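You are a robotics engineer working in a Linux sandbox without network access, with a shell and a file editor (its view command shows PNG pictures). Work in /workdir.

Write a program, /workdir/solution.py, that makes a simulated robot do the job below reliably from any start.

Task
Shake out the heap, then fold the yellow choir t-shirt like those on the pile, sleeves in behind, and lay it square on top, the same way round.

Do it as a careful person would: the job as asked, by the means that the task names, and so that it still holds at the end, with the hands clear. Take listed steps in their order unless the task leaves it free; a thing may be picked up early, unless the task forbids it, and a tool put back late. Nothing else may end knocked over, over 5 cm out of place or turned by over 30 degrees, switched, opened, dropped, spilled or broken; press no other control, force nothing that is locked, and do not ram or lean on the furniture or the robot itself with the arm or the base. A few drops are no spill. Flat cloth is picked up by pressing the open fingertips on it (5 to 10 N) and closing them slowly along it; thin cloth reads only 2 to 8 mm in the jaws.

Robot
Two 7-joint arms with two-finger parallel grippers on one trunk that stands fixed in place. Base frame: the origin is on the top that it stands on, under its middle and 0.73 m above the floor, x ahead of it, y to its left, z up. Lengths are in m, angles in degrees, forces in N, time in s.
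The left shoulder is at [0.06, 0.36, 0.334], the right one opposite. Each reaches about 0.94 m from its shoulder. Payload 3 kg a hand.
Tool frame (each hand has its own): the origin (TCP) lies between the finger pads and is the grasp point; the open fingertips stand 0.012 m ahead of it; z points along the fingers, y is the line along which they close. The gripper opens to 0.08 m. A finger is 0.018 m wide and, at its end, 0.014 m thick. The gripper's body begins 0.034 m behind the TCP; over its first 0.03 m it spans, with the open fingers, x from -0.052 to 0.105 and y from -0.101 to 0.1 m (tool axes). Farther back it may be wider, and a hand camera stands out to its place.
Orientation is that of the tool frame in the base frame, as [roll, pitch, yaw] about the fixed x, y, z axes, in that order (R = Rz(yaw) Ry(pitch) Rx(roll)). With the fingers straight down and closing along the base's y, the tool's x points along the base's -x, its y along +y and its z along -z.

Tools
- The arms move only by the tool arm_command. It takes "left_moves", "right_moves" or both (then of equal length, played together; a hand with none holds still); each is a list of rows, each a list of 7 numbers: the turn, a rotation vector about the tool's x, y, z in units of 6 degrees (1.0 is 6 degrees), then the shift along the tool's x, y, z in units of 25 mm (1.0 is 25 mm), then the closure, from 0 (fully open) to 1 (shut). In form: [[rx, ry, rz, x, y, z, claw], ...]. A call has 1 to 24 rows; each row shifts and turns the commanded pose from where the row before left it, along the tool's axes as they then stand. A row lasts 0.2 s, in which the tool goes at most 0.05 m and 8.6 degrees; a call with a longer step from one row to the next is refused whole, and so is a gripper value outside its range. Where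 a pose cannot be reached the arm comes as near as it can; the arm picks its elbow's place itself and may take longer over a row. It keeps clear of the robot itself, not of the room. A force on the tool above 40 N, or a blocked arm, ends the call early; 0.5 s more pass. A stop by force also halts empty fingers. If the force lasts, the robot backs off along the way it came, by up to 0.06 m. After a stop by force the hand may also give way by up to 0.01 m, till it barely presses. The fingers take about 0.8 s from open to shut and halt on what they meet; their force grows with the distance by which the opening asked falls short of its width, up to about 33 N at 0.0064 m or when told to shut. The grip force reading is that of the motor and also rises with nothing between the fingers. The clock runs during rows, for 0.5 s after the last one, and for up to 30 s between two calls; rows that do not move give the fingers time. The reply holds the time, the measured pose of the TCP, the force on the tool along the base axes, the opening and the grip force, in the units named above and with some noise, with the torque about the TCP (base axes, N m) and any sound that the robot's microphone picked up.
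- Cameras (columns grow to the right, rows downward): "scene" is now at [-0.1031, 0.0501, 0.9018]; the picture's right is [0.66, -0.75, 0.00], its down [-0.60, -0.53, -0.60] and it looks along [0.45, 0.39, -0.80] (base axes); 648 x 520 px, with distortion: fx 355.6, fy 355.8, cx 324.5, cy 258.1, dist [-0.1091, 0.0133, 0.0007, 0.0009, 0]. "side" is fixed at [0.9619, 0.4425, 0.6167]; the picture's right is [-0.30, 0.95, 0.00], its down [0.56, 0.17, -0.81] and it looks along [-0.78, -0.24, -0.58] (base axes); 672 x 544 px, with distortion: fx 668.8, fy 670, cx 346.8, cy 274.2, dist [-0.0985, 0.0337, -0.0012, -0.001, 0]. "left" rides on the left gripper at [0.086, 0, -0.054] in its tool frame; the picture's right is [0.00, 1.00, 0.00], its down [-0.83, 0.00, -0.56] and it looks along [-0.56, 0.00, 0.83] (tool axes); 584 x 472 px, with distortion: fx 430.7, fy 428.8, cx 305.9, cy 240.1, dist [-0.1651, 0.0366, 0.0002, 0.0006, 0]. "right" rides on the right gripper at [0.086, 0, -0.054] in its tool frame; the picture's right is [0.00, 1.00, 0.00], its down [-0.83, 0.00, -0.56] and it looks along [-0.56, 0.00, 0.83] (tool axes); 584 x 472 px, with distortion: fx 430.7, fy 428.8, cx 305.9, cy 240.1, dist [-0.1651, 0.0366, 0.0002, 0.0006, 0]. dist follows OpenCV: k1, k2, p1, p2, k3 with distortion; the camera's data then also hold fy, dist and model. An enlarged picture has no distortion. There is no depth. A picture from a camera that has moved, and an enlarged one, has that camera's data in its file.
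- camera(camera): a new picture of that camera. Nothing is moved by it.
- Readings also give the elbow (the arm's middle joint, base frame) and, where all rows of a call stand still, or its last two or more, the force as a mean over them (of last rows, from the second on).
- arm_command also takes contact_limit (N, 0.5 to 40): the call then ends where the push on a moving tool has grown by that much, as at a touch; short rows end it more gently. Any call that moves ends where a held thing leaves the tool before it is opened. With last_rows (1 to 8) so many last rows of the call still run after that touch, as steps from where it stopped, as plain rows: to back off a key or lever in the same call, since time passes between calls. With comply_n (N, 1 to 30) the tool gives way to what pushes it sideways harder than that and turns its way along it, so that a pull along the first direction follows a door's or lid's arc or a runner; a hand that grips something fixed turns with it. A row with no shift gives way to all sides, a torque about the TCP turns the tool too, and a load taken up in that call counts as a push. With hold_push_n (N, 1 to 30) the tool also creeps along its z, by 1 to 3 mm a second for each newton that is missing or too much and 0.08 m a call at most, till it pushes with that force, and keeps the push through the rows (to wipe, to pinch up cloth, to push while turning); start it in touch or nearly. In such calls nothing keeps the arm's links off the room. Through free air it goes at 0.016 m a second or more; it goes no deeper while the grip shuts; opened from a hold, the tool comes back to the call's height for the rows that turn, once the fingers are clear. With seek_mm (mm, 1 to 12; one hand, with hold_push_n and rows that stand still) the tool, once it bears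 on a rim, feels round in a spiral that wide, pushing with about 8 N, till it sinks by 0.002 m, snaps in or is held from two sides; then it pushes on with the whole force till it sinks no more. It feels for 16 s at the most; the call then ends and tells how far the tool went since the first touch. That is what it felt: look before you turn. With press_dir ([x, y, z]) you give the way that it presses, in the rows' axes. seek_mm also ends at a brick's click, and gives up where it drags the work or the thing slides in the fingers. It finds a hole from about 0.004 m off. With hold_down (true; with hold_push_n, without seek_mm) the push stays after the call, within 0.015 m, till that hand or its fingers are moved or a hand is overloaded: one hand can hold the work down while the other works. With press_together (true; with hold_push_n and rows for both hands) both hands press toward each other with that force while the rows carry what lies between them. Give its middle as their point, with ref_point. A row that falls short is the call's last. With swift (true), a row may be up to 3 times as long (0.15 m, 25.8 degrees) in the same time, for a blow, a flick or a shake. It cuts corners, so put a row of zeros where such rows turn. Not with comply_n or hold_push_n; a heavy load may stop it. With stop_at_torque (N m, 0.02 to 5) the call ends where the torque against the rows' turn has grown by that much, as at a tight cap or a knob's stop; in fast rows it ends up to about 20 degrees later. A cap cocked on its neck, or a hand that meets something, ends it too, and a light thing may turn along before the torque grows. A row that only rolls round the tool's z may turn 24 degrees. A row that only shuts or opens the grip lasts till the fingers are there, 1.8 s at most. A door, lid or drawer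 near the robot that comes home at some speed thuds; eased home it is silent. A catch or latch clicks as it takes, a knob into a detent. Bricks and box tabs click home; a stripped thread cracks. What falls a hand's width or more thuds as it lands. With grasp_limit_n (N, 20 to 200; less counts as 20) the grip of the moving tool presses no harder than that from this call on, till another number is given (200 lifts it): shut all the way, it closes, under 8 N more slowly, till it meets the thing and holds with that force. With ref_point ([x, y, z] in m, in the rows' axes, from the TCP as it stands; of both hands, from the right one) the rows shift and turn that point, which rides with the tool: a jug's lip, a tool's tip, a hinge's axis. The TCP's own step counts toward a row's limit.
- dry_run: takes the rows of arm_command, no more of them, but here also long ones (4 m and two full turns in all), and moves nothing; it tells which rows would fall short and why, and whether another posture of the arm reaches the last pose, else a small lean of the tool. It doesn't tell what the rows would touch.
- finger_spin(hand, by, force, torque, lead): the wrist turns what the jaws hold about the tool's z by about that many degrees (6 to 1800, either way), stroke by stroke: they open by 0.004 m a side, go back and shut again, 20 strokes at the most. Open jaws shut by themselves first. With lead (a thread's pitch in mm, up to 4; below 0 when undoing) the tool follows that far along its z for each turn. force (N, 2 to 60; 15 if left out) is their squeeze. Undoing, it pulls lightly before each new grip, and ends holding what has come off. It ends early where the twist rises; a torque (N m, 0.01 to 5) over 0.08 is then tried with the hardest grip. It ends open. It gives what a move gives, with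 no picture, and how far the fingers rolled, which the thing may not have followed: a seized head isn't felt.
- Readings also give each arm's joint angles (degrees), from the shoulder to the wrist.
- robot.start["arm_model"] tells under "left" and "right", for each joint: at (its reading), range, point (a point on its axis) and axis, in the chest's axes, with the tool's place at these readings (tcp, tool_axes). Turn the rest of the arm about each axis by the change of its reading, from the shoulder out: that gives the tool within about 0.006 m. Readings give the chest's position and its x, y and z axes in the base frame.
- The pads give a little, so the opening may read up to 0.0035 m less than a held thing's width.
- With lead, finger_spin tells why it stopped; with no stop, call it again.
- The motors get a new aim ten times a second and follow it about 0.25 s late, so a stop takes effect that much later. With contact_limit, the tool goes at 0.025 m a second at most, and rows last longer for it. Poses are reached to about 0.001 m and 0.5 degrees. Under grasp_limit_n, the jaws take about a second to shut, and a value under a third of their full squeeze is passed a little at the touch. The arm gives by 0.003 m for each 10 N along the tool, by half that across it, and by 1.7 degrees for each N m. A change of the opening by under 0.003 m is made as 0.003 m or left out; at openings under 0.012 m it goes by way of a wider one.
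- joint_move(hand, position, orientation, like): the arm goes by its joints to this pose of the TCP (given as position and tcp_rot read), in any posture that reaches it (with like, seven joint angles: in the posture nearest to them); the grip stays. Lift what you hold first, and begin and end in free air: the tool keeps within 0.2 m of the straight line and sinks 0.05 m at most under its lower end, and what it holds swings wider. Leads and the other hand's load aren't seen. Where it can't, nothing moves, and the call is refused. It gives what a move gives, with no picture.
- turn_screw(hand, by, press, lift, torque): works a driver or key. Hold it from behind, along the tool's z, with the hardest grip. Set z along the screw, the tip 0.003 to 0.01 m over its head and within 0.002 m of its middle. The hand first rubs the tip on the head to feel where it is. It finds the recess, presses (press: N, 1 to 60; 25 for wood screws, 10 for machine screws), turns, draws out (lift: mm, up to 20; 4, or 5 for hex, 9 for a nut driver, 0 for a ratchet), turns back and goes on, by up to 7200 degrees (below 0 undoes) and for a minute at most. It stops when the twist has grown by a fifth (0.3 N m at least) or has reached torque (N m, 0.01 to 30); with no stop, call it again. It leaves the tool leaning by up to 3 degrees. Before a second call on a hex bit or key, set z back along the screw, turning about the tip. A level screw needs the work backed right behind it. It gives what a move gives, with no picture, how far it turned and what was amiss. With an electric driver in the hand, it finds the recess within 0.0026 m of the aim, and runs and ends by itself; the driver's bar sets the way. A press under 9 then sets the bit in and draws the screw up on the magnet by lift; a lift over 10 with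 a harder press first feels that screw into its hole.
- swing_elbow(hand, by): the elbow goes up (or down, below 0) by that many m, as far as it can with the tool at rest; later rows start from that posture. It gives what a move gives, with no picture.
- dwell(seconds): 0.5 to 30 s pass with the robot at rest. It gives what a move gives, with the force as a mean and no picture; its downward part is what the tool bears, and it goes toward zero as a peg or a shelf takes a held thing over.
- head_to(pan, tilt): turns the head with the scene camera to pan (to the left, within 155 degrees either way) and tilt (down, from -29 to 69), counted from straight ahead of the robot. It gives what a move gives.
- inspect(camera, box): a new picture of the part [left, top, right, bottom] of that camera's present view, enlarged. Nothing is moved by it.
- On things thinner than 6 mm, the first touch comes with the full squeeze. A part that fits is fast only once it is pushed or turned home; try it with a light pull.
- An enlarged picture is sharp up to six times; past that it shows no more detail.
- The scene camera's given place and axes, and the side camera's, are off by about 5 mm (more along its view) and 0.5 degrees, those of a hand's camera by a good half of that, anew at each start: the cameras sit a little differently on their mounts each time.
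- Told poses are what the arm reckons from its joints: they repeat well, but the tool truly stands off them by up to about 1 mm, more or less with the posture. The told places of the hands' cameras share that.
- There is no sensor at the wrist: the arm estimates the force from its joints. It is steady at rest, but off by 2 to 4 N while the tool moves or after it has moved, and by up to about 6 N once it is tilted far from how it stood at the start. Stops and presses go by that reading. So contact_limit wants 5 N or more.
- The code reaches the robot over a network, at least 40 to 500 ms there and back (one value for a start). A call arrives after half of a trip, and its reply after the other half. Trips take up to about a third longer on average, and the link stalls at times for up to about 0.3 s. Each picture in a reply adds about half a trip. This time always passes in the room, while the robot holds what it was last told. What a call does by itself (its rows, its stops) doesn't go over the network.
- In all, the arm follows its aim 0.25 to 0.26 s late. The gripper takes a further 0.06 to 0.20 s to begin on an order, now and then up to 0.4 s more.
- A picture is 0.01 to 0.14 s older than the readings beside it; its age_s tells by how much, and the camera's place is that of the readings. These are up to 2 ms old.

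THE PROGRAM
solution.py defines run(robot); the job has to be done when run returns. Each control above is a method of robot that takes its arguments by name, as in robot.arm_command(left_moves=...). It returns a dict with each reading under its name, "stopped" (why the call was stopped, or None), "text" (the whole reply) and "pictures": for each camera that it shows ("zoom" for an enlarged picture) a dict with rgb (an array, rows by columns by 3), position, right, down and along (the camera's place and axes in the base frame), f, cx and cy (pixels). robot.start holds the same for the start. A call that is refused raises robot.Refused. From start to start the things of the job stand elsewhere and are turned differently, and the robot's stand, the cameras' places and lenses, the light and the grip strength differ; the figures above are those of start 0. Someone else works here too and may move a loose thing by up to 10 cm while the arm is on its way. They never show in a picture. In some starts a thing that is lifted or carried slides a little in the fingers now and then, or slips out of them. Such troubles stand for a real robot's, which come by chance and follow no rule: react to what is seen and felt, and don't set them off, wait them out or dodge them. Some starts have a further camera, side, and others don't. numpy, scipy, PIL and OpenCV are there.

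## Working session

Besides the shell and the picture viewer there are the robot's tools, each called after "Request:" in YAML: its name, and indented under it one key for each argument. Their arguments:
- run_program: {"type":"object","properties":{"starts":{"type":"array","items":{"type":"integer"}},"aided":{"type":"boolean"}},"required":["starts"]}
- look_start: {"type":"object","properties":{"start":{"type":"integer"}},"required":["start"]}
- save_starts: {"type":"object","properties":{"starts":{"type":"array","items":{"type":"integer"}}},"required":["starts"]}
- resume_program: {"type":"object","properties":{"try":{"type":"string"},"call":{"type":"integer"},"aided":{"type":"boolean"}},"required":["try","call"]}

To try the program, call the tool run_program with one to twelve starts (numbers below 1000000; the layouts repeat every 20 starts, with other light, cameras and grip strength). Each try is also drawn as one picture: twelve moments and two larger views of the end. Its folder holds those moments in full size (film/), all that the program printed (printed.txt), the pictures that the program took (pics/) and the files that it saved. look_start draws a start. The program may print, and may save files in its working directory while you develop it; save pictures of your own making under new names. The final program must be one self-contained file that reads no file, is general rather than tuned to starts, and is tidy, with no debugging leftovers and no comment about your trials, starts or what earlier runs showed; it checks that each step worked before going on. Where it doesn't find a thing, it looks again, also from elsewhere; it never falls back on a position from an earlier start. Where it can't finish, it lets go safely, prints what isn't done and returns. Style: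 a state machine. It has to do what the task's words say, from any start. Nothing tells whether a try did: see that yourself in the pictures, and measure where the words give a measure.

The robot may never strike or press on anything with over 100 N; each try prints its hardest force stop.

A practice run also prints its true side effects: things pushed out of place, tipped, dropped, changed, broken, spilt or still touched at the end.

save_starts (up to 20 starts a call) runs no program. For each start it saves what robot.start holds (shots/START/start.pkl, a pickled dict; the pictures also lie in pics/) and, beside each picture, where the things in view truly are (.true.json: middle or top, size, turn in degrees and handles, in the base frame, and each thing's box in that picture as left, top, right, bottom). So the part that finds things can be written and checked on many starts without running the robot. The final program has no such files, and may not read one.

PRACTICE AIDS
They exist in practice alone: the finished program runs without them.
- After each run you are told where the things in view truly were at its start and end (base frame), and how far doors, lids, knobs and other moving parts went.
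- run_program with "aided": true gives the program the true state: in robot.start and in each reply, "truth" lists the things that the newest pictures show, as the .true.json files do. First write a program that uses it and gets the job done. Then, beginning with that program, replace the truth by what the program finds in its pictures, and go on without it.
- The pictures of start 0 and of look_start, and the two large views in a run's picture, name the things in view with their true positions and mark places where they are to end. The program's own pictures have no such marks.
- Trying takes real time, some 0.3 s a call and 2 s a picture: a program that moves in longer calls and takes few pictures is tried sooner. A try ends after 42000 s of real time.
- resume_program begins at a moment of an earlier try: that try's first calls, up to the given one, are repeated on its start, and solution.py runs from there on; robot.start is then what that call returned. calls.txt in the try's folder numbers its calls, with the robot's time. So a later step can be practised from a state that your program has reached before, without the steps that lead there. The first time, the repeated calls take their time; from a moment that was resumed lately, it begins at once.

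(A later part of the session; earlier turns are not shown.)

```bash
cd /workdir; sed -n 800,1184p dev/sol.py
```

```text
            raise Trouble("the trailing shirt is not to be seen")
        self.pinch(left=corner_pinch(LEFT, *self.view.tip(np.array([0, 1.0]))))
        return self.spread

    def spread(self):
        """Shakes the shirt between two opposite corners and draws it in over the table's edge."""
        arms = self.arms
        half = min(norm(arms.point(LEFT) - arms.point(RIGHT)) + 0.015, 0.47) / 2
        edge, middle = self.table_edge, -0.18

        def both(*way):
            return {hand: [to((x, middle + side * width), z, yaw=YAW_MIDDLE[hand], lean=(0, 0))
                           for x, z, width in way] for hand, side in zip(HANDS, (1, -1))}

        arms.move(BRISK, **both((0.5, 0.42, half - 0.02), (edge + 0.055, 0.42, half)))
        arms.shake(1)
        way = both((edge + 0.075, 0.13, half), (edge - 0.095, 0.09, half))
        arms.move(left=way[LEFT] + [to((0.2, middle + half - 0.07), 0.06)],
                  right=way[RIGHT] + [to((0.34, middle - half - 0.04), 0.07)])
        arms.let_go([LEFT])
        arms.park([LEFT])
        return self.choose_holds

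    def choose_holds(self):
        """Adds a shoulder to the right hand's hold, where that is the hem corner below it."""
        arms = self.arms
        if not self.look():
            raise Trouble("the spread shirt is not to be seen")
        shoulders_show = self.fit_shirt() > 0.8 and self.view.area > 0.08
        if (shoulders_show and self.within_reach(self.face)
                or norm(self.shirt.local(arms.point(RIGHT)) - HEM_HOLD) > 0.11
                or self.seen(0.04, 0.18, -0.01, 0.08, band=0.014) < 0.6):
            arms.let_go([RIGHT])
            return self.assess
        pinch = self.shoulder_pinch()
        span = norm(np.r_[pinch.place, TOUCH_Z] - arms.point(RIGHT))
        self.holds = {LEFT: SHOULDER_HOLD,
                      RIGHT: np.array([HEM_HOLD[0], SHOULDER_HOLD[1] + min(span, 0.38)])}
        self.pinch(left=pinch)
        return self.lay_by_side

    @property
    def face(self):
        """The side of the shirt, as the sign of u, that the left hand needs to lay it print up."""
        return 1 if self.print_up else -1

    def within_reach(self, side):
        """Whether the left hand can take that shoulder and the right hand the other one."""
        return abs(wrapped(heading(side * self.shirt.across) - 84)) < 100

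    def fit_shirt(self):
        """Finds how the shirt lies; tells how well its collar and shoulders are seen."""
        view = self.view
        middle = view.points[view.cloth].mean(0)
        whole = view.fit(SHIRT, middle, 0, 180, 0.12)
        yokes = [view.fit(YOKE, whole.at(YOKE.middle), whole.angle, 10, 0.03),
                 view.fit(YOKE, middle, 0, 180, 0.22)]
        seen = [view.match(YOKE, yoke).mean() for yoke in yokes]
        best = int(seen[1] > seen[0] + 0.2)
        self.shirt = yokes[best] if seen[best] > 0.75 else whole
        chest = Frame(self.shirt.at((0, 0.14)), self.shirt.angle)
        self.print_up = print_place(view, chest, (0.08, 0.06)) is not None
        return seen[best]

    def seen(self, u0, u1, v0, v1, band):
        """How well the cloth's edge follows a stretch of the shirt's outline."""
        u, v = SHIRT.rim.T
        stretch = (u >= u0) & (u <= u1) & (v >= v0) & (v <= v1)
        return float(self.view.match(SHIRT, self.shirt, band)[stretch].mean())

    def shoulder_pinch(self):
        shirt = self.shirt
        outward = unit(np.array([0.47, -0.88]) @ shirt.axes)
        place = self.view.edge(shirt.at(SHOULDER_HOLD), outward) - 0.01 * outward
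        return Pinch(self.on_table(place, -shirt.across), closing_along(shirt.across, -90), -outward)

    def take_hem(self):
        """The right hand takes what is most like a hem corner."""
        view, shirt = self.view, self.shirt
        cloth = view.points[view.cloth]
        options = []
        for side in (-1, 1):
            corner = shirt.at((side * SIDE_U, HEM_V))
            outward = unit(np.array([side, 1]) @ shirt.axes)
            nearest = cloth[np.argmin(norm(cloth - corner))]
            tip, inward = view.tip(outward, nearest)
            if norm(tip - SHOULDER_OF[RIGHT]) > 0.25 and norm(tip - self.arms.point(RIGHT)[:2]) > 0.1:
                options.append((norm(tip - corner), tip, inward))
        miss, tip, inward = min(options, key=lambda option: option[0], default=(1, None, None))
        if miss > 0.08:
            tip, inward = view.tip(unit(cloth.mean(0) - self.arms.point(RIGHT)[:2]))
        self.arms.move(right=[to(self.arms.point(RIGHT), max(self.arms.point(RIGHT)[2], 0.15))])
        self.pinch(right=corner_pinch(RIGHT, self.on_table(tip, inward), inward))
        return self.hang

    def lay_by_side(self):
        """Shakes the shirt by one side and lays it print up: outward, or inward, which turns it."""
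        arms, flat = self.arms, self.flat_frame(slanted=self.print_up and self.lays > 0)

        def both(*way):
            return {hand: [to(flat.at((u + (u_hold - SHOULDER_HOLD[0]) * self.face, v_hold)),
                              z + (u_hold - SHOULDER_HOLD[0]) * (z > 0.1),
                              yaw=flat.angle + 90 + YAW_MIDDLE[hand], lean=(0, 0)) for u, z in way]
                    for hand, (u_hold, v_hold) in self.holds.items()}

        arms.move(BRISK, **both((0.06, 0.44)))
        if not self.lays:
            self.holds[RIGHT] = HEM_HOLD
            arms.move(right=both((0.06, 0.44))[RIGHT], contact_limit=6)
            self.holds[RIGHT] = np.array([HEM_HOLD[0], flat.local(arms.point(RIGHT))[1] - 0.002])
        arms.shake(1)
        if self.print_up:
            end = SHOULDER_HOLD[0] if self.lays else 0.1
            arms.move(**both((-0.205, 0.40), (-0.19, 0.30), (end - 0.148, 0.17), (end, 0.028)))
        else:
            arms.move(**both((0.25, 0.42), (0.27, 0.14), (0.14, 0.08), (-0.112, 0.04)))
        arms.let_go(HANDS)
        return self.assess

    def take_shoulders(self):
        """Takes the shirt by both shoulders, unless the arms would be in each other's way there."""
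        shirt = self.shirt
        left = self.face if self.within_reach(self.face) else -self.face
        line, neck = wrapped(heading(left * shirt.across), 90), shirt.at((0, 0.05))
        if (norm(neck - SHOULDER_OF[RIGHT]) < 0.38
                or neck[1] < np.interp(line, [-20, 70, 160, 184], [-0.1, -0.35, -0.35, -0.2])):
            return self.take_hem
        near = RIGHT if line < 90 else LEFT
        pinches = {}
        for hand, side, yaw, lean in zip(HANDS, (left, -left), (line - 180, line), parting(line)):
            outward = side * shirt.across
            rim = self.view.edge(shirt.at((side * 0.124, 0.049)), -shirt.along, 0.035)
            twist = 0.3 * abs(line - 90) if hand == near else REST_TWIST[hand]
            pinches[hand] = Pinch(self.on_table(rim + 0.012 * shirt.along, -outward), yaw,
                                  shirt.along, lean=abs(lean) * outward, twist=twist)
        first = pinches[near]
        self.arms.transfer(near, to(first.place, HOVER_Z, yaw=first.yaw, lean=first.lean),
                           first.twist)
        self.pinch(**pinches)
        return self.lay_by_shoulders

    def carry(self, pace, span, way):
        """Moves both holds as one: each step gives their middle, height, line and wrists' leans."""
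        ways = {LEFT: [], RIGHT: []}
        for middle, z, line, *leans in way:
            hands = Frame(middle, line)
            for hand, side, lean in zip(HANDS, (1, -1), leans or parting(line)):
                ways[hand].append(to(hands.at((0, side * span / 2)), z, yaw=line - 90 - 90 * side,
                                     lean=lean * hands.along))
        self.arms.move(pace, **ways)

    def lay_by_shoulders(self):
        """Draws the shirt's shoulders taut, shakes it by them and lays it out, hem first."""
        arms, flat = self.arms, self.flat_frame()
        left, right = (arms.point(hand)[:2] for hand in HANDS)
        start, taken, high = (left + right) / 2, wrapped(heading(left - right), 90), (0.45, -0.15)
        self.carry(BRISK, norm(left - right), [
            (start + (high - start) * k, min(0.1 + 0.9 * k, 0.55), taken + (70 - taken) * k)
            for k in np.linspace(0, 1, 6)])
        left, right = (arms.point(hand) for hand in HANDS)
        arms.move(right=[{"point": left + 0.32 * unit(right - left)}], contact_limit=6)
        span = max(norm(left - arms.point(RIGHT)) - 0.03, norm(left - right) + 0.002)
        self.carry(STEADY, span, [(high, 0.55, 70)])
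        arms.shake(2)
        flat = Frame(flat.at((0.4 * (span - 0.25), 0)), flat.angle)
        self.carry(STEADY, span, [
            (flat.at((0.03, 0.36)), 0.45, 45, 0, 12),
            (flat.at((0, 0.465)), 0.425, 26, 0, 17),
            (flat.at((0, 0.44)), 0.365, 26, 3, 14),
            (flat.at((0.015, 0.33)), 0.27, 28, 18, 5),
            (flat.at((0.012, 0.16)), 0.13, 24, 20, 3),
            (flat.at((0, 0.05)), 0.028, 13, 14, 0)])
        arms.let_go(HANDS)
        return self.assess

    def assess(self):
        """Looks at the shirt on the table and chooses how to go on."""
        self.arms.park()
        if not self.look():
            return self.search
        view = self.view
        self.lays += 1
        if view.area < 0.04:
            return self.take_heap
        yoke = self.fit_shirt()
        if yoke < np.interp(view.area, [0.075, 0.085, 0.1, 0.11], [1, 0.75, 0.75, 0.55]):
            return self.take_hem if view.area > 0.055 else self.take_heap
        shirt, flat = self.shirt, self.flat_frame()
        if (yoke < 0.75 or abs(wrapped(shirt.angle - flat.angle)) > 25
                or norm(shirt.at(SHIRT.middle) - flat.at(SHIRT.middle)) > 0.12
                or self.seen(-0.11, 0.07, 0.4, 0.5, band=0.035) < 0.75):
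            return self.take_shoulders if self.lays < 4 else self.take_hem
        near_seam, far_seam = (view.seam(shirt, side) > SEAM for side in (-1, 1))
        far_side_out = self.seen(0, 0.2, 0.225, 0.25, band=0.035) > 0.7
        if (self.print_up and far_side_out and not (near_seam or far_seam)
                and self.lies_flat() and self.has_room()):
            return self.halve
        far_sleeve_out = view.read(view.cloth, shirt.at((0.175, 0.13)))
        if self.lays < 6 and (far_sleeve_out or far_side_out and not far_seam):
            return self.take_side
        return self.take_hem

    def lies_flat(self):
        body = SHIRT.inside[(np.abs(SHIRT.inside[:, 0]) < 0.11) & (SHIRT.depth(SHIRT.inside) > 0.025)]
        body = self.shirt.at(body)
        return (self.view.read(self.view.bare, body[body[:, 0] < self.table_edge - 0.01]).sum() <= 2
                and self.seen(-0.2, 0, 0.225, 0.25, band=0.033) > 0.7
                and self.seen(-0.1, 0.07, 0.4, 0.5, band=0.024) > 0.8)

    def has_room(self):
        """Whether the arms can take the middle of the shirt's sides without crowding each other."""
        near, far = self.shirt.at([(-SIDE_U, FOLD_V), (SIDE_U, FOLD_V)])
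        return (self.shirt.angle > -81 and norm(near - SHOULDER_OF[RIGHT]) > 0.17
                and near[0] > 0.195 and far[0] < self.table_edge + 0.015)

    def take_side(self):
        """Takes the flat shirt again by its far shoulder and hem corner."""
        shirt = self.shirt
        outward = unit(shirt.across + shirt.along)
        tip, _ = self.view.tip(outward, shirt.at(HEM_HOLD), 0.14)
        if norm(tip - shirt.at(HEM_HOLD)) > 0.08:
            return self.take_hem
        hem = Pinch(self.on_table(tip - 0.014 * outward, -shirt.across),
                    closing_along(shirt.across, 90), -outward)
        shoulder = self.shoulder_pinch()
        self.holds = {LEFT: shirt.local(shoulder.place), RIGHT: shirt.local(hem.place)}
        self.arms.transfer(RIGHT, to(hem.place, HOVER_Z, yaw=hem.yaw))
        self.pinch(left=shoulder, right=hem)
        return self.lay_by_side

    def halve(self):
        """Lifts the shirt by the middle of its sides and lays it down with its lower half behind."""
        arms, view, shirt = self.arms, self.view, self.shirt
        hem = np.mean([shirt.local(view.edge(shirt.at((u, HEM_V)), shirt.along))[1]
                       for u in (-0.1, -0.05, 0.0)])
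        fold = 0.512 * hem
        pinches = {}
        for hand, side, yaw, slant in ((LEFT, 1, -180, 18), (RIGHT, -1, 0, 4)):
            outward = side * shirt.across
            place = view.edge(shirt.at((side * SIDE_U, fold)), outward) - 0.011 * outward
            pinches[hand] = Pinch(self.on_table(place, -outward), closing_along(shirt.along, yaw),
                                  -outward, lean=slant * shirt.across)
        self.pinch(**pinches)
        start = {hand: arms.point(hand)[:2] for hand in HANDS}
        half, middle = norm(start[LEFT] - start[RIGHT]) / 2, (start[LEFT] + start[RIGHT]) / 2
        end = np.array([self.table_edge - 0.05, min(-0.095, self.flat_frame().origin[1] - 0.135)])

        def both(*way):
            return {hand: [to(Frame(centre, angle).at((side * half, 0)), z, yaw=angle - side * 90,
                              lean=pinches[hand].lean * angle / shirt.angle)
                           for centre, angle, z in way] for hand, side in zip(HANDS, (1, -1))}

        back = end - (0.22, 0)
        turn = [(middle + (back - middle) * k ** 2, shirt.angle * (1 - k), min(0.1 + k, 0.25))
                for k in (0, 0.15, 0.35, 0.55, 0.78, 1)]
        arms.move(**both(*turn, (end - (0.21, 0), 0, 0.215), (end - (0.12, 0), 0, 0.15),
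                         (end, 0, 0.028)))
        arms.let_go(HANDS)
        self.shirt = Frame(end - (fold, 0), 0)
        return self.take_fold

    def take_fold(self):
        """Checks the halved shirt and the pile, and pinches all layers at the side fold's ends."""
        self.arms.park()
        if not self.look(0.007):
            return self.search
        length = self.fit_halved()
        view, shirt = self.view, self.shirt
        if abs(length - FOLD_V) > 0.023 or max(view.seam(shirt, side) for side in (-1, 1)) > SEAM:
            return self.take_heap
        pile, seen = find_pile(self.look_at_pile(PILE_TOP - 0.008), self.pile.origin,
                               self.pile.angle, 45, 0.12)
        if seen < 0.6:
            return self.survey
        self.pile = pile
        shoulder = shirt.local(view.edge(shirt.at((-0.1, 0.025)), -shirt.along))[1]
        self.holds = {LEFT: np.array([-FOLD_U, length - 0.016]),
                      RIGHT: np.array([-FOLD_U, np.clip(shoulder + 0.02, 0.036, 0.06)])}
        self.pinch(left=Pinch(shirt.at(self.holds[LEFT]), shirt.angle - 180, np.zeros(2), 0.056,
                              1.4 * LAYER, 25 * shirt.along),
                   right=Pinch(shirt.at(self.holds[RIGHT]), shirt.angle + 180, shirt.along, 0.05,
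                               3 * LAYER, -4 * shirt.along))
        self.holds = {hand: hold - (0, length / 2 + 0.003) for hand, hold in self.holds.items()}
        return self.stack

    def fit_halved(self):
        """Finds the halved shirt by its print and its fold; tells how long it is."""
        view = self.view
        notes = print_place(view, self.shirt, (0.2, 0.35))
        if notes is None:
            raise Trouble("the print does not show")
        chest, across = Frame(self.shirt.at(notes), 0), np.linspace(-0.1, 0.06, 9)
        rim = [chest.local(view.edge(chest.at((u, 0.08)), chest.along, 0.04))[1] for u in across]
        slope, fold = np.polyfit(across, rim, 1)
        chest = Frame(chest.origin, -np.degrees(np.arctan(slope)))
        cloth = chest.local(view.points[view.cloth])
        collar = cloth[np.abs(cloth[:, 0]) < FOLD_U, 1].min()
        self.shirt = Frame(chest.at((0, collar)), chest.angle)
        return fold - collar

    def stack(self):
        """Lays the hanging shirt on the pile in an S, which folds both its sides behind."""
        arms, pile = self.arms, self.pile

        def both(*way, pull=0.0):
            ways = {LEFT: [], RIGHT: []}
            for u, z in way:
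                share = np.interp(u, [-0.074, 0.087], [0, 1])
                leans = {LEFT: (26 + 3 * share, 10 * share),
                         RIGHT: (-14 + 10 * share, -8 - 18 * share)}
                for hand, side in zip(HANDS, (-1, 1)):
                    place = pile.at((u - pull * (hand == LEFT), self.holds[hand][1]))
                    ways[hand].append(to(place, PILE_TOP + z, yaw=pile.angle + side * 180,
                                         lean=leans[hand]))
            return ways

        arms.move(**{hand: [to(arms.point(hand), 0.38)] for hand in HANDS})
        arms.move(**both((-0.138, 0.33)))
        arms.move(SLOW, **both((-0.083, 0.23), (-0.018, 0.14), (0.032, 0.15), (0.09, 0.2)))
        arms.move(SLOW, **both((0.057, 0.135), (-0.003, 0.088), (-0.075, 0.028), pull=0.007))
        arms.let_go(HANDS)
        arms.move(**both((-0.089, 0.1), pull=0.007))
        return self.pat

    def pat(self):
        """Presses down the corner at which the two folds cross."""
        arms, corner = self.arms, self.pile.at((0.062, 0.088))
        arms.park()
        arms.move(BRISK, left=[to(corner, PILE_TOP + 0.07, yaw=-90, lean=(0, 0), gap=0.014)])
        arms.move(left=[to(corner, PILE_TOP + 0.012)], contact_limit=8)
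        arms.move(left=[to(corner, PILE_TOP + 0.1, gap=0.035)])
        return self.check

    def check(self):
        """Sees whether the shirt lies square on the pile, print up; else takes it off again."""
        view = self.look_at_pile(PILE_TOP + 0.005)
        view.keep_largest()
        over = np.abs(self.pile.local(view.points[view.cloth])) - PILE_HALF
        out = (over.max(1) > 0.018).sum() * CELL ** 2
        notes = print_place(view, self.pile, PILE_HALF)
        if out < 0.0001 and notes is not None and norm(notes - (0, 0.042)) < 0.025:
            self.arms.park([LEFT])
            self.done = True
            print("Done: the shirt lies folded on the pile.")
            return None
        return self.take_off if self.time_left > 250 else None

    def take_off(self):
        """Lifts a badly laid shirt off the pile."""
        place = self.pile.at((0, 0.04))
        self.arms.move(BRISK, left=[to(place, 0.17, yaw=-90, lean=levelled(LEFT, place, -90))])
        if not self.grab(place, PILE_TOP + 0.06, PILE_TOP + 0.012):
            raise Trouble("the badly laid shirt was missed")
        self.arms.move(left=[to(place, 0.45, lean=(0, 0))])
        return self.hang

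    def recover(self):
        """Goes on with the one hand that still carries the shirt, or puts it down and looks anew."""
        arms = self.arms
        if self.pile is None:
            return self.survey
        high = [hand for hand in sorted(arms.holding)
                if arms.point(hand)[2] > 0.1 and not arms.elbow_out(hand)]
        free = [hand for hand in HANDS if hand not in high[-1:]]
        arms.let_go(free)
        if not high:
            return self.assess
        arms.park(free)
        return self.hang

    def give_up(self):
        print("Not done: the shirt does not lie folded on the pile.")
        try:
            self.arms.let_go([hand for hand in HANDS if hand not in sorted(self.arms.holding)[:1]])
            for hand in list(self.arms.holding):
                self.arms.park([other for other in HANDS if other != hand])
                self.arms.move(**{hand: [to((0.38, -0.15), z, lean=(0, 0)) for z in (0.5, 0.08)]})
                self.arms.let_go([hand])
            self.arms.park()
        except (Trouble, self.robot.Refused) as trouble:
            print(f"The hands could not be cleared: {trouble}")


def run(robot):
    Job(robot).run()
```

```bash
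cd /workdir; cat dev/hq.py; cat dev/spk.py; cat dev/wrap.py; python dev/hq.py 022 | head -120
```

```text
import pickle,re,sys,glob,numpy as np
from scipy.spatial.transform import Rotation as Ro
for d in [x for a in sys.argv[1:] for x in sorted(glob.glob(f'/workdir/runs/{a}_start*'))]:
    try: C=pickle.load(open(d+'/calls.pkl','rb'))
    except Exception: continue
    S=[(m[1],int(m[2])) for l in open(d+'/log.txt') if (m:=re.match(r'== (\w+) after #(\d+)',l))]
    st=lambda n:[s for s,k in S if k<n][-1]
    for n,name,k,r in C:
        if name=='arm_command' and 'hold_push_n' in k and 'right_moves' in k:
            p=np.array(r['right_position']); out=p[:2]-(0.06,-0.36); up=Ro.from_euler('xyz',r['right_tcp_rot'],degrees=True).apply([0,0,-1])
            tilt=np.degrees(np.arccos(up[2]))
            if np.linalg.norm(out)<0.27 or r['stopped']:
                print(d[-11:],n,st(n)[:8].ljust(8),'r%.3f h%4.0f z%.3f'%(np.linalg.norm(out),np.degrees(np.arctan2(out[1],out[0])),p[2]),'tilt %2.0f dir %4.0f'%(tilt,np.degrees(np.arctan2(up[1],up[0]))),np.round(r['right_joint angles']).astype(int).tolist(),'g%.1f'%(r['right_finger_gap']*1000),r['right_contact_force'],(r['stopped'] or '')[:70])
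import pickle,re,sys,glob,numpy as np
rows=[]
for d in [x for a in sys.argv[1:] for x in sorted(glob.glob(f'/workdir/runs/{a}_start*'))]:
    C=[c for c in pickle.load(open(d+'/calls.pkl','rb')) if 'right_position' in c[3]]
    for p,c in zip(C,C[1:]):
        if 'hold_push_n' in c[2]:
            for h in('left','right'):
                if h+'_moves' in c[2]:
                    r=c[3]; rows.append(dict(d=d[-11:],n=c[0],h=h,stop=bool(r['stopped'] and h in r['stopped']) or r[h+'_contact_force'][2]>20,z=r[h+'_position'][2],F=r[h+'_contact_force'][2],z0=p[3][h+'_position'][2],F0=p[3][h+'_contact_force'][2],p=r[h+'_position'],q=r[h+'_joint angles'],txt=r['text'],rot=r[h+'_tcp_rot'],dt=r['time_s']-p[3]['time_s'],nr=len(c[2][h+'_moves'])))
pickle.dump(rows,open('/tmp/spk.pkl','wb'))
for d in sorted({r['d'] for r in rows}):
    s=d
    for h in('left','right'):
        R=[r for r in rows if r['d']==d and r['h']==h]; ok=[r for r in R if not r['stop']]
        s+=' | %s n%2d stops %2d z %.1f F %.1f F0 %.1f'%(h[0],len(R),len(R)-len(ok),1000*np.median([r['z'] for r in ok]),np.median([r['F'] for r in ok]),np.median([r['F0'] for r in R]))
    print(s,'dt %.2f'%np.median([r['dt']-0.2*r['nr'] for r in rows if r['d']==d and not r['stop']]))


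# ================================================================ development wrapper
import time as _time, pickle as _pickle
_Q, _LOG, _VIEWS, _T0 = [], [], [], _time.time()
def _fmt(v):
    if isinstance(v, (np.ndarray, np.floating, float)): return str(np.round(v, 3).tolist())
    return str(v)
def log(*a):
    _LOG.append(" ".join(map(_fmt, a))); open("log.txt", "w").write("\n".join(_LOG) + "\n")
class Proxy:
    def __init__(s, r): s.r, s.start, s.Refused, s.n, s.t, s.truth = r, r.start, r.Refused, 0, r.start["time_s"], None
    def __getattr__(s, name):
        def call(**k):
            rep = getattr(s.r, name)(**k); s.n += 1; s.t = rep.get("time_s", s.t)
            T = rep.get("truth") or []; T = T if isinstance(T, list) else T["things"]
            T = [t for t in T if t["name"].startswith("yellow")]
            if name in ("camera", "inspect"): s.truth = T[0] if T else None
            _Q.append((s.n, name, k, {a: b for a, b in rep.items() if a not in ("pictures", "truth")})); _pickle.dump(_Q, open("calls.pkl", "wb"))
            if name in ("arm_command", "joint_move", "swing_elbow"):
                hs = [h for h in HANDS if h + "_moves" in k or k.get("hand") == h]
                odd = [l[:170] for l in rep["text"].split("\n") if any(w in l for w in ("reach", "stopped", "leant", "thud", "touch", "slid"))]
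                log(f"  #{s.n} t={s.t:.1f} r={_time.time()-_T0:.0f}", name[0], *[f"| {h[0]}{len(k.get(h+'_moves',''))} {np.round(rep[h+'_position'],3).tolist()} F{rep[h+'_contact_force']} g{rep[h+'_finger_gap']*1000:.1f} e{rep[h+'_elbow'][0]:.2f},{rep[h+'_elbow'][1]:.2f} q3={rep[h+'_joint angles'][2]:.0f}" for h in hs], *odd)
            return rep
        return call
_init, _fit, _off = View.__init__, View.fit, View.offset_to
def _vinit(self, picture, area, height=0.003, shift=(0.0, 0.0)):
    _init(self, picture, area, height, shift)
    self.rec = dict(pic=picture, area=area, height=height, shift=np.array(shift), frames=[], marks=[], label=f"#{_P.n} {_P.t:.0f}s {_P.state}", truth=_P.truth, view=self)
    _VIEWS.append(self.rec)
def _vfit(self, outline, *a):
    f = _fit(self, outline, *a); self.rec["frames"].append(f.at(outline.ring)); outline in (YOKE, SHIRT) or log("    fit", f.origin, f.angle, "match", float(self.match(outline, f).mean())); return f
def _voff(self, close, *k):
    r = _off(self, close, *k); log("    offset", r[0], "agree", r[1]); close.rec["marks"].append(close.points.mean((0, 1)) + r[0]); return r
View.__init__, View.fit, View.offset_to = _vinit, _vfit, _voff
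_count = [0]
def _dump():
    while _VIEWS:
        r = _VIEWS.pop(0); v = r.pop("view"); r["masks"] = (v.cloth, v.bare, v.red); r["pic"] = dict(r["pic"]); r["pic"]["rgb"] = cv2.imencode(".jpg", r["pic"]["rgb"], [1, 96])[1]
        _pickle.dump(r, open(f"v{_count[0]:03d}.pkl", "wb")); _count[0] += 1
class DevJob(Job):
    def step(self, state):
        _P.state = state.__name__; log(f"== {state.__name__} after #{_P.n} t={_P.t:.1f} holding={sorted(self.arms.holding)}")
        if state.__name__ in ("pat", "check"): snap()
        if state.__name__ in STOP_AT: self.done = True; return None
        try: return state()
        except Exception as e:
            log("   TROUBLE", repr(e)); raise
        finally: _dump()
    def look(self, *a):
        r = super().look(*a); t = _P.truth
        log("    look", r, "area", float(self.view.area), "edge", self.table_edge, "shift", self.shift, *(("truth", t["own_corners"], "neck", t["neck"], "open", t["lies_open"]) if t else ())); return r
    def pinch(self, **p):
        for h, q in p.items(): log("    pinch", h, q.place, "yaw", float(q.yaw)); self.view.rec["marks"].append(q.place)
        return super().pinch(**p)
    def hanging_length(self, top):
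        r = super().hanging_length(top); t = _P.truth; log("    length", r, *((t["own_corners"],) if t else ())); return r
    def seen(self, *a, **k):
        r = super().seen(*a, **k); log("    seen", a[:4], r); return r
    def fit_shirt(self):
        r = super().fit_shirt(); self.view.rec["frames"] = [self.shirt.at(SHIRT.ring)]; log("    yoke", float(r), self.shirt.origin, self.shirt.angle, "print_up", self.print_up, "red", int(self.view.red.sum()), "seams", self.view.seam(self.shirt, -1), self.view.seam(self.shirt, 1), "right at", self.shirt.local(self.arms.point(RIGHT))); return r
SNAP_IN, SNAP_ROWS, SNAP_CAMS, _snaps = (), 24, ("side",), [0]
_play = Arms.play
def snap(cams=None):
    for c in cams or SNAP_CAMS:
        try: rgb = _P.camera(camera=c)["pictures"][c]["rgb"]
        except (_P.Refused, KeyError): continue
        cv2.imwrite(f"s{_snaps[0]:03d}_{_P.n}_{_P.state}_{c}.jpg", rgb[..., ::-1]); _snaps[0] += 1
        if _P.truth: log("    truth", _P.truth["own_corners"], _P.truth["neck"], "centre", _P.truth["centre"], "top", _P.truth.get("top_z"), "corners", _P.truth.get("corners"))
def _splay(self, paths, **o):
    if _P.state not in SNAP_IN or not self.holding: return _play(self, paths, **o)
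    n = len(next(iter(paths.values()))); k = int(np.ceil(n / np.ceil(n / SNAP_ROWS)))
    for i in range(0, n, k):
        _play(self, {h: p[i:i + k] for h, p in paths.items()}, **o); snap()
Arms.play = _splay
_shake = Arms.shake
def _sshake(self, n):
    _shake(self, n)
    if _P.state in ("lay_by_shoulders",): snap(("side",) if "side" in _P.start["pictures"] else ("scene",))
Arms.shake = _sshake
STOP_AT = ()
TIME_LIMIT = 900.0
def run(robot):
    global _P
    _P = Proxy(robot); _P.state = "start"
    job = DevJob(_P); job.run(); log("END done", job.done, "t", _P.t, "real", _time.time() - _T0)
    return job
022_start21 67 halve    r0.220 h  37 z0.018 tilt 28 dir   18 [36, 13, -1, 166, 18, 29, 0] g3.1 [-0.3, 0.3, 11.7] 
022_start23 194 take_hem r0.298 h -18 z0.016 tilt  8 dir  -20 [-20, 15, 2, 166, -1, 8, 4] g2.6 [0.0, 0.9, 3.4] stopped in row 8 (right hand): the force on the tool passed its limit 
022_start23 256 halve    r0.215 h  31 z0.017 tilt 30 dir   19 [27, 13, 2, 166, 9, 31, 1] g2.2 [-0.1, -0.6, 4.7] 
022_start23 339 take_hem r0.279 h -13 z0.016 tilt 12 dir  -18 [-20, 14, 6, 166, -3, 12, 6] g2.6 [-0.7, 1.3, 2.0] stopped in row 9 (right hand): the force on the tool passed its limit 
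022_start23 342 take_hem r0.282 h -12 z0.016 tilt 12 dir  -19 [-20, 14, 6, 166, -2, 12, 6] g23.0 [0.9, -0.5, 2.5] stopped in row 6 (right hand): the force on the tool passed its limit 
022_start23 422 halve    r0.226 h  34 z0.017 tilt 27 dir   19 [33, 13, 0, 166, 14, 28, 1] g2.6 [0.9, -0.3, 4.0] 
022_start26 96 halve    r0.239 h  34 z0.018 tilt 25 dir   21 [29, 13, 3, 165, 9, 27, 3] g4.8 [1.2, 0.5, 3.5] 
022_start28 47 take_sho r0.366 h  -5 z0.015 tilt  0 dir  -48 [-7, 20, 1, 158, -5, 2, -70] g2.6 [0.1, 0.3, 0.9] stopped in row 9 (right hand): the force on the tool passed its limit 
022_start28 50 take_sho r0.361 h  -5 z0.015 tilt  1 dir  -21 [-8, 19, 1, 159, -6, 2, -70] g48.5 [-1.1, 0.6, -0.8] stopped in row 4 (right hand): the force on the tool passed its limit 
022_start28 53 take_sho r0.354 h  -5 z0.015 tilt  1 dir   10 [-6, 19, 0, 160, -7, 1, -68] g14.8 [-1.4, 0.4, -0.3] stopped in row 8 (right hand): the force on the tool passed its limit 
022_start28 158 take_hem r0.282 h -19 z0.016 tilt 12 dir  -25 [-22, 14, 3, 166, 2, 12, 0] g3.0 [0.3, 0.9, 1.2] stopped in row 9 (right hand): the force on the tool passed its limit 
022_start28 161 take_hem r0.283 h -18 z0.017 tilt 12 dir  -24 [-22, 14, 3, 166, 1, 12, 2] g4.4 [1.4, -0.3, 0.1] stopped in row 10 (right hand): the force on the tool passed its limit
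022_start28 261 halve    r0.215 h  43 z0.017 tilt 29 dir   17 [39, 13, 1, 167, 23, 29, 1] g1.9 [2.9, -0.7, 33.6] 
022_start28 273 halve    r0.217 h  43 z0.018 tilt 28 dir   15 [43, 12, -2, 167, 26, 28, -2] g5.9 [-1.8, 0.1, 6.9] 
022_start28 326 take_sho r0.349 h  -4 z0.015 tilt  1 dir   -1 [-6, 19, 0, 161, -5, 1, -75] g22.9 [-0.5, -0.4, 2.5] stopped in row 4 (right hand): the force on the tool passed its limit 
022_start28 329 take_sho r0.343 h  -4 z0.014 tilt  0 dir  -34 [-6, 19, 0, 162, -6, -1, -74] g19.6 [-1.1, 1.3, 23.4] stopped in row 6 (right hand): the force on the tool passed its limit 
022_start28 332 take_sho r0.336 h  -4 z0.015 tilt  0 dir  -49 [-6, 18, 0, 163, -6, -1, -74] g52.5 [-1.0, 0.6, 0.0] stopped in row 4 (right hand): the force on the tool passed its limit 
022_start28 345 take_sho r0.359 h  -5 z0.015 tilt  1 dir  -26 [-7, 19, 1, 160, -3, 2, -76] g15.5 [0.4, 1.2, -0.9] stopped in row 5 (right hand): the force on the tool passed its limit 
022_start28 348 take_sho r0.352 h  -5 z0.014 tilt  1 dir   -8 [-6, 19, 0, 160, -4, 1, -75] g20.0 [-1.8, 2.7, 5.5] stopped in row 6 (right hand): the force on the tool passed its limit 
022_start28 478 halve    r0.219 h  37 z0.017 tilt 29 dir   18 [36, 13, 0, 166, 17, 30, 0] g4.4 [-1.6, -0.6, 11.2] 
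022_start31 288 halve    r0.232 h  36 z0.017 tilt 26 dir   19 [35, 13, 0, 166, 16, 27, 1] g4.4 [-0.5, -0.8, 5.0] 
022_start34 96 halve    r0.231 h  35 z0.017 tilt 27 dir   22 [32, 13, 1, 165, 10, 28, 2] g2.1 [-0.2, -0.4, 13.0] 
022_start35 195 halve    r0.244 h  38 z0.019 tilt 22 dir    9 [38, 12, 0, 166, 27, 24, 1] g1.9 [0.4, -0.8, 5.6] 
022_start35 284 halve    r0.213 h  41 z0.018 tilt 28 dir   16 [36, 12, 2, 168, 22, 28, 1] g3.1 [1.9, 0.4, 3.9] 
022_start37 91 halve    r0.211 h  39 z0.018 tilt 31 dir   21 [39, 13, -1, 166, 16, 32, 0] g4.3 [-0.1, -0.5, 0.6] 
022_start37 212 halve    r0.217 h  44 z0.018 tilt 27 dir   15 [40, 12, 2, 168, 25, 27, 1] g3.9 [-1.4, 0.2, 1.1] stopped in row 9 (right hand): the force on the tool passed its limit 
022_start37 238 halve    r0.222 h  40 z0.017 tilt 27 dir   19 [37, 13, 2, 167, 18, 28, 2] g5.1 [-1.0, 1.2, 5.4] 
022_start37 297 take_hem r0.289 h -13 z0.016 tilt 10 dir  -17 [-21, 14, 6, 166, -6, 10, 5] g2.3 [-0.8, 1.7, 4.0] stopped in row 8 (right hand): the force on the tool passed its limit 
022_start37 300 take_hem r0.293 h -11 z0.015 tilt 10 dir  -20 [-21, 15, 7, 166, -6, 10, 6] g23.8 [-1.1, 1.6, 3.6] stopped in row 6 (right hand): the force on the tool passed its limit 
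022_start37 303 take_hem r0.293 h -10 z0.016 tilt  9 dir  -18 [-20, 15, 7, 166, -7, 9, 8] g8.2 [-1.5, 0.4, 1.6] stopped in row 9 (right hand): the force on the tool passed its limit 
022_start37 313 take_hem r0.281 h -14 z0.017 tilt 12 dir  -16 [-19, 14, 4, 166, -3, 12, 4] g3.9 [-0.3, 1.0, 0.2] stopped in row 9 (right hand): the force on the tool passed its limit 
022_start37 316 take_hem r0.282 h -12 z0.016 tilt 12 dir  -16 [-18, 14, 4, 166, -3, 12, 5] g23.4 [0.0, 0.9, 1.9] stopped in row 6 (right hand): the force on the tool passed its limit 
022_start45 143 halve    r0.193 h  32 z0.017 tilt 34 dir   12 [26, 13, 1, 167, 16, 34, 0] g4.2 [-0.5, -0.3, 6.4] 
022_start47 350 halve    r0.205 h  35 z0.018 tilt 31 dir   12 [32, 13, 0, 167, 20, 31, 0] g2.7 [0.4, -1.6, 6.9] 
022_start50 81 halve    r0.200 h  34 z0.019 tilt 33 dir   13 [2, 14, 24, 167, 3, 32, 10] g5.1 [-0.5, -3.8, 2.3] stopped in row 9 (right hand): the force on the tool passed its limit 
022_start50 84 halve    r0.204 h  34 z0.019 tilt 32 dir   13 [2, 14, 24, 167, 2, 31, 11] g4.3 [-1.7, -2.8, 1.6] stopped in row 10 (right hand): the force on the tool passed its limit
022_start50 87 halve    r0.209 h  33 z0.018 tilt 31 dir   13 [1, 14, 24, 167, 2, 30, 10] g4.3 [-1.8, -2.9, 2.8] stopped in row 12 (right hand): the force on the tool passed its limit
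022_start50 99 take_sho r0.281 h  55 z0.015 tilt  8 dir   15 [40, 15, 16, 168, 21, 4, 22] g7.4 [-0.9, 0.5, 6.5] stopped in row 6 (right hand): the force on the tool passed its limit 
022_start50 120 halve    r0.233 h  43 z0.017 tilt 25 dir   15 [39, 12, 2, 167, 25, 25, 2] g3.9 [-2.5, -2.2, 7.6] 
022_start56 109 take_hem r0.311 h -17 z0.015 tilt  5 dir  -20 [-18, 16, 1, 165, -1, 4, 1] g2.8 [-0.1, 1.7, 3.4] stopped in row 8 (right hand): the force on the tool passed its limit 
022_start56 112 take_hem r0.310 h -16 z0.015 tilt  5 dir  -22 [-18, 16, 2, 165, -1, 4, 2] g3.6 [-0.5, 1.9, 1.7] stopped in row 11 (right hand): the force on the tool passed its limit
022_start56 115 take_hem r0.312 h -14 z0.015 tilt  5 dir  -18 [-17, 16, 1, 165, -2, 4, 4] g43.7 [-0.7, 1.2, -1.4] stopped in row 5 (right hand): the force on the tool passed its limit 
022_start56 125 take_hem r0.316 h -19 z0.016 tilt  4 dir  -22 [-21, 16, 1, 165, -2, 3, -2] g7.8 [0.7, 5.0, 0.2] stopped in row 6 (right hand): the force on the tool passed its limit 
022_start56 173 halve    r0.213 h  37 z0.017 tilt 30 dir   15 [35, 13, 0, 167, 20, 30, 0] g2.8 [0.3, 0.3, 11.0] 
022_start56 200 hang     r0.426 h  42 z0.015 tilt  0 dir  -73 [22, 25, 13, 147, -32, 10, 50] g2.8 [0.5, 1.1, -0.1] stopped in row 9 (right hand): the force on the tool passed its limit 
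022_start56 203 hang     r0.426 h  42 z0.014 tilt  1 dir   94 [23, 25, 13, 146, -32, 12, 49] g28.6 [0.5, 0.6, -0.5] stopped in row 5 (right hand): the force on the tool passed its limit 
022_start56 232 take_sho r0.371 h -10 z0.015 tilt  1 dir  -42 [-12, 20, 1, 158, -3, 3, -74] g12.9 [-0.2, 2.1, -1.7] stopped in row 5 (right hand): the force on the tool passed its limit 
022_start56 235 take_sho r0.365 h -10 z0.015 tilt  1 dir  -14 [-11, 20, 1, 158, -4, 3, -73] g42.3 [-0.6, 1.6, -0.7] stopped in row 4 (right hand): the force on the tool passed its limit 
022_start56 238 take_sho r0.357 h  -9 z0.015 tilt  1 dir  -16 [-11, 19, 1, 160, -5, 2, -72] g25.5 [0.2, 0.4, -0.1] stopped in row 7 (right hand): the force on the tool passed its limit 
022_start56 250 take_sho r0.390 h -11 z0.014 tilt  1 dir  -50 [-16, 21, 3, 154, -8, 5, -72] g7.0 [0.6, 2.3, 8.3] stopped in row 6 (right hand): the force on the tool passed its limit 
022_start56 253 take_sho r0.385 h -11 z0.014 tilt  0 dir  -80 [-16, 21, 2, 155, -9, 4, -71] g21.3 [0.0, 1.1, 2.9] stopped in row 6 (right hand): the force on the tool passed its limit 
022_start56 256 take_sho r0.379 h -11 z0.016 tilt  1 dir  -12 [-15, 20, 2, 156, -10, 4, -70] g52.9 [0.4, 2.4, 0.7] stopped in row 4 (right hand): the force on the tool passed its limit 
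022_start56 268 take_sho r0.407 h -10 z0.015 tilt  0 dir -152 [-13, 22, 2, 152, -5, 6, -80] g3.1 [1.7, 1.4, -0.1] stopped in row 9 (right hand): the force on the tool passed its limit 
022_start56 325 take_hem r0.420 h  46 z0.016 tilt  1 dir   85 [16, 26, 21, 146, -44, 14, 96] g7.0 [2.3, 1.8, 0.7] stopped in row 5 (right hand): the force on the tool passed its limit 
022_start56 353 take_hem r0.282 h -21 z0.016 tilt 12 dir  -27 [-24, 14, 3, 166, 2, 12, -1] g15.4 [-2.0, 3.0, 1.4] stopped in row 5 (right hand): the force on the tool passed its limit 
022_start56 356 take_hem r0.279 h -19 z0.015 tilt 12 dir  -26 [-24, 14, 4, 166, 2, 12, 1] g38.4 [-0.6, 3.2, 1.8] stopped in row 4 (right hand): the force on the tool passed its limit 
022_start56 359 take_hem r0.279 h -18 z0.016 tilt 12 dir  -27 [-24, 14, 5, 166, 3, 12, 1] g61.6 [-0.7, 2.0, -1.0] stopped in row 5 (right hand): the force on the tool passed its limit 
022_start56 439 halve    r0.213 h  35 z0.017 tilt 30 dir   17 [29, 13, 3, 166, 14, 31, 2] g2.5 [0.3, 4.6, 1.4] stopped in row 9 (right hand): the force on the tool passed its limit 
022_start56 442 halve    r0.219 h  34 z0.018 tilt 29 dir   17 [29, 13, 3, 166, 13, 30, 2] g7.8 [1.7, 3.0, 0.3] stopped in row 8 (right hand): the force on the tool passed its limit 
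022_start56 445 halve    r0.226 h  34 z0.018 tilt 28 dir   17 [28, 13, 3, 166, 13, 29, 2] g6.7 [0.8, 3.4, 3.3] stopped in row 10 (right hand): the force on the tool passed its limit
022_start56 457 take_sho r0.299 h  56 z0.016 tilt  6 dir   17 [45, 16, 12, 167, 17, 3, 25] g34.4 [0.2, 2.4, -1.7] stopped in row 3 (right hand): the force on the tool passed its limit 
022_start56 460 take_sho r0.296 h  55 z0.015 tilt  7 dir   21 [46, 16, 11, 167, 16, 4, 25] g31.6 [0.1, 3.0, 0.1] stopped in row 5 (right hand): the force on the tool passed its limit 
022_start56 463 take_sho r0.292 h  54 z0.015 tilt  8 dir   23 [45, 15, 11, 167, 18, 5, 23] g37.0 [-0.2, 3.0, 3.6] stopped in row 5 (right hand): the force on the tool passed its limit 
```

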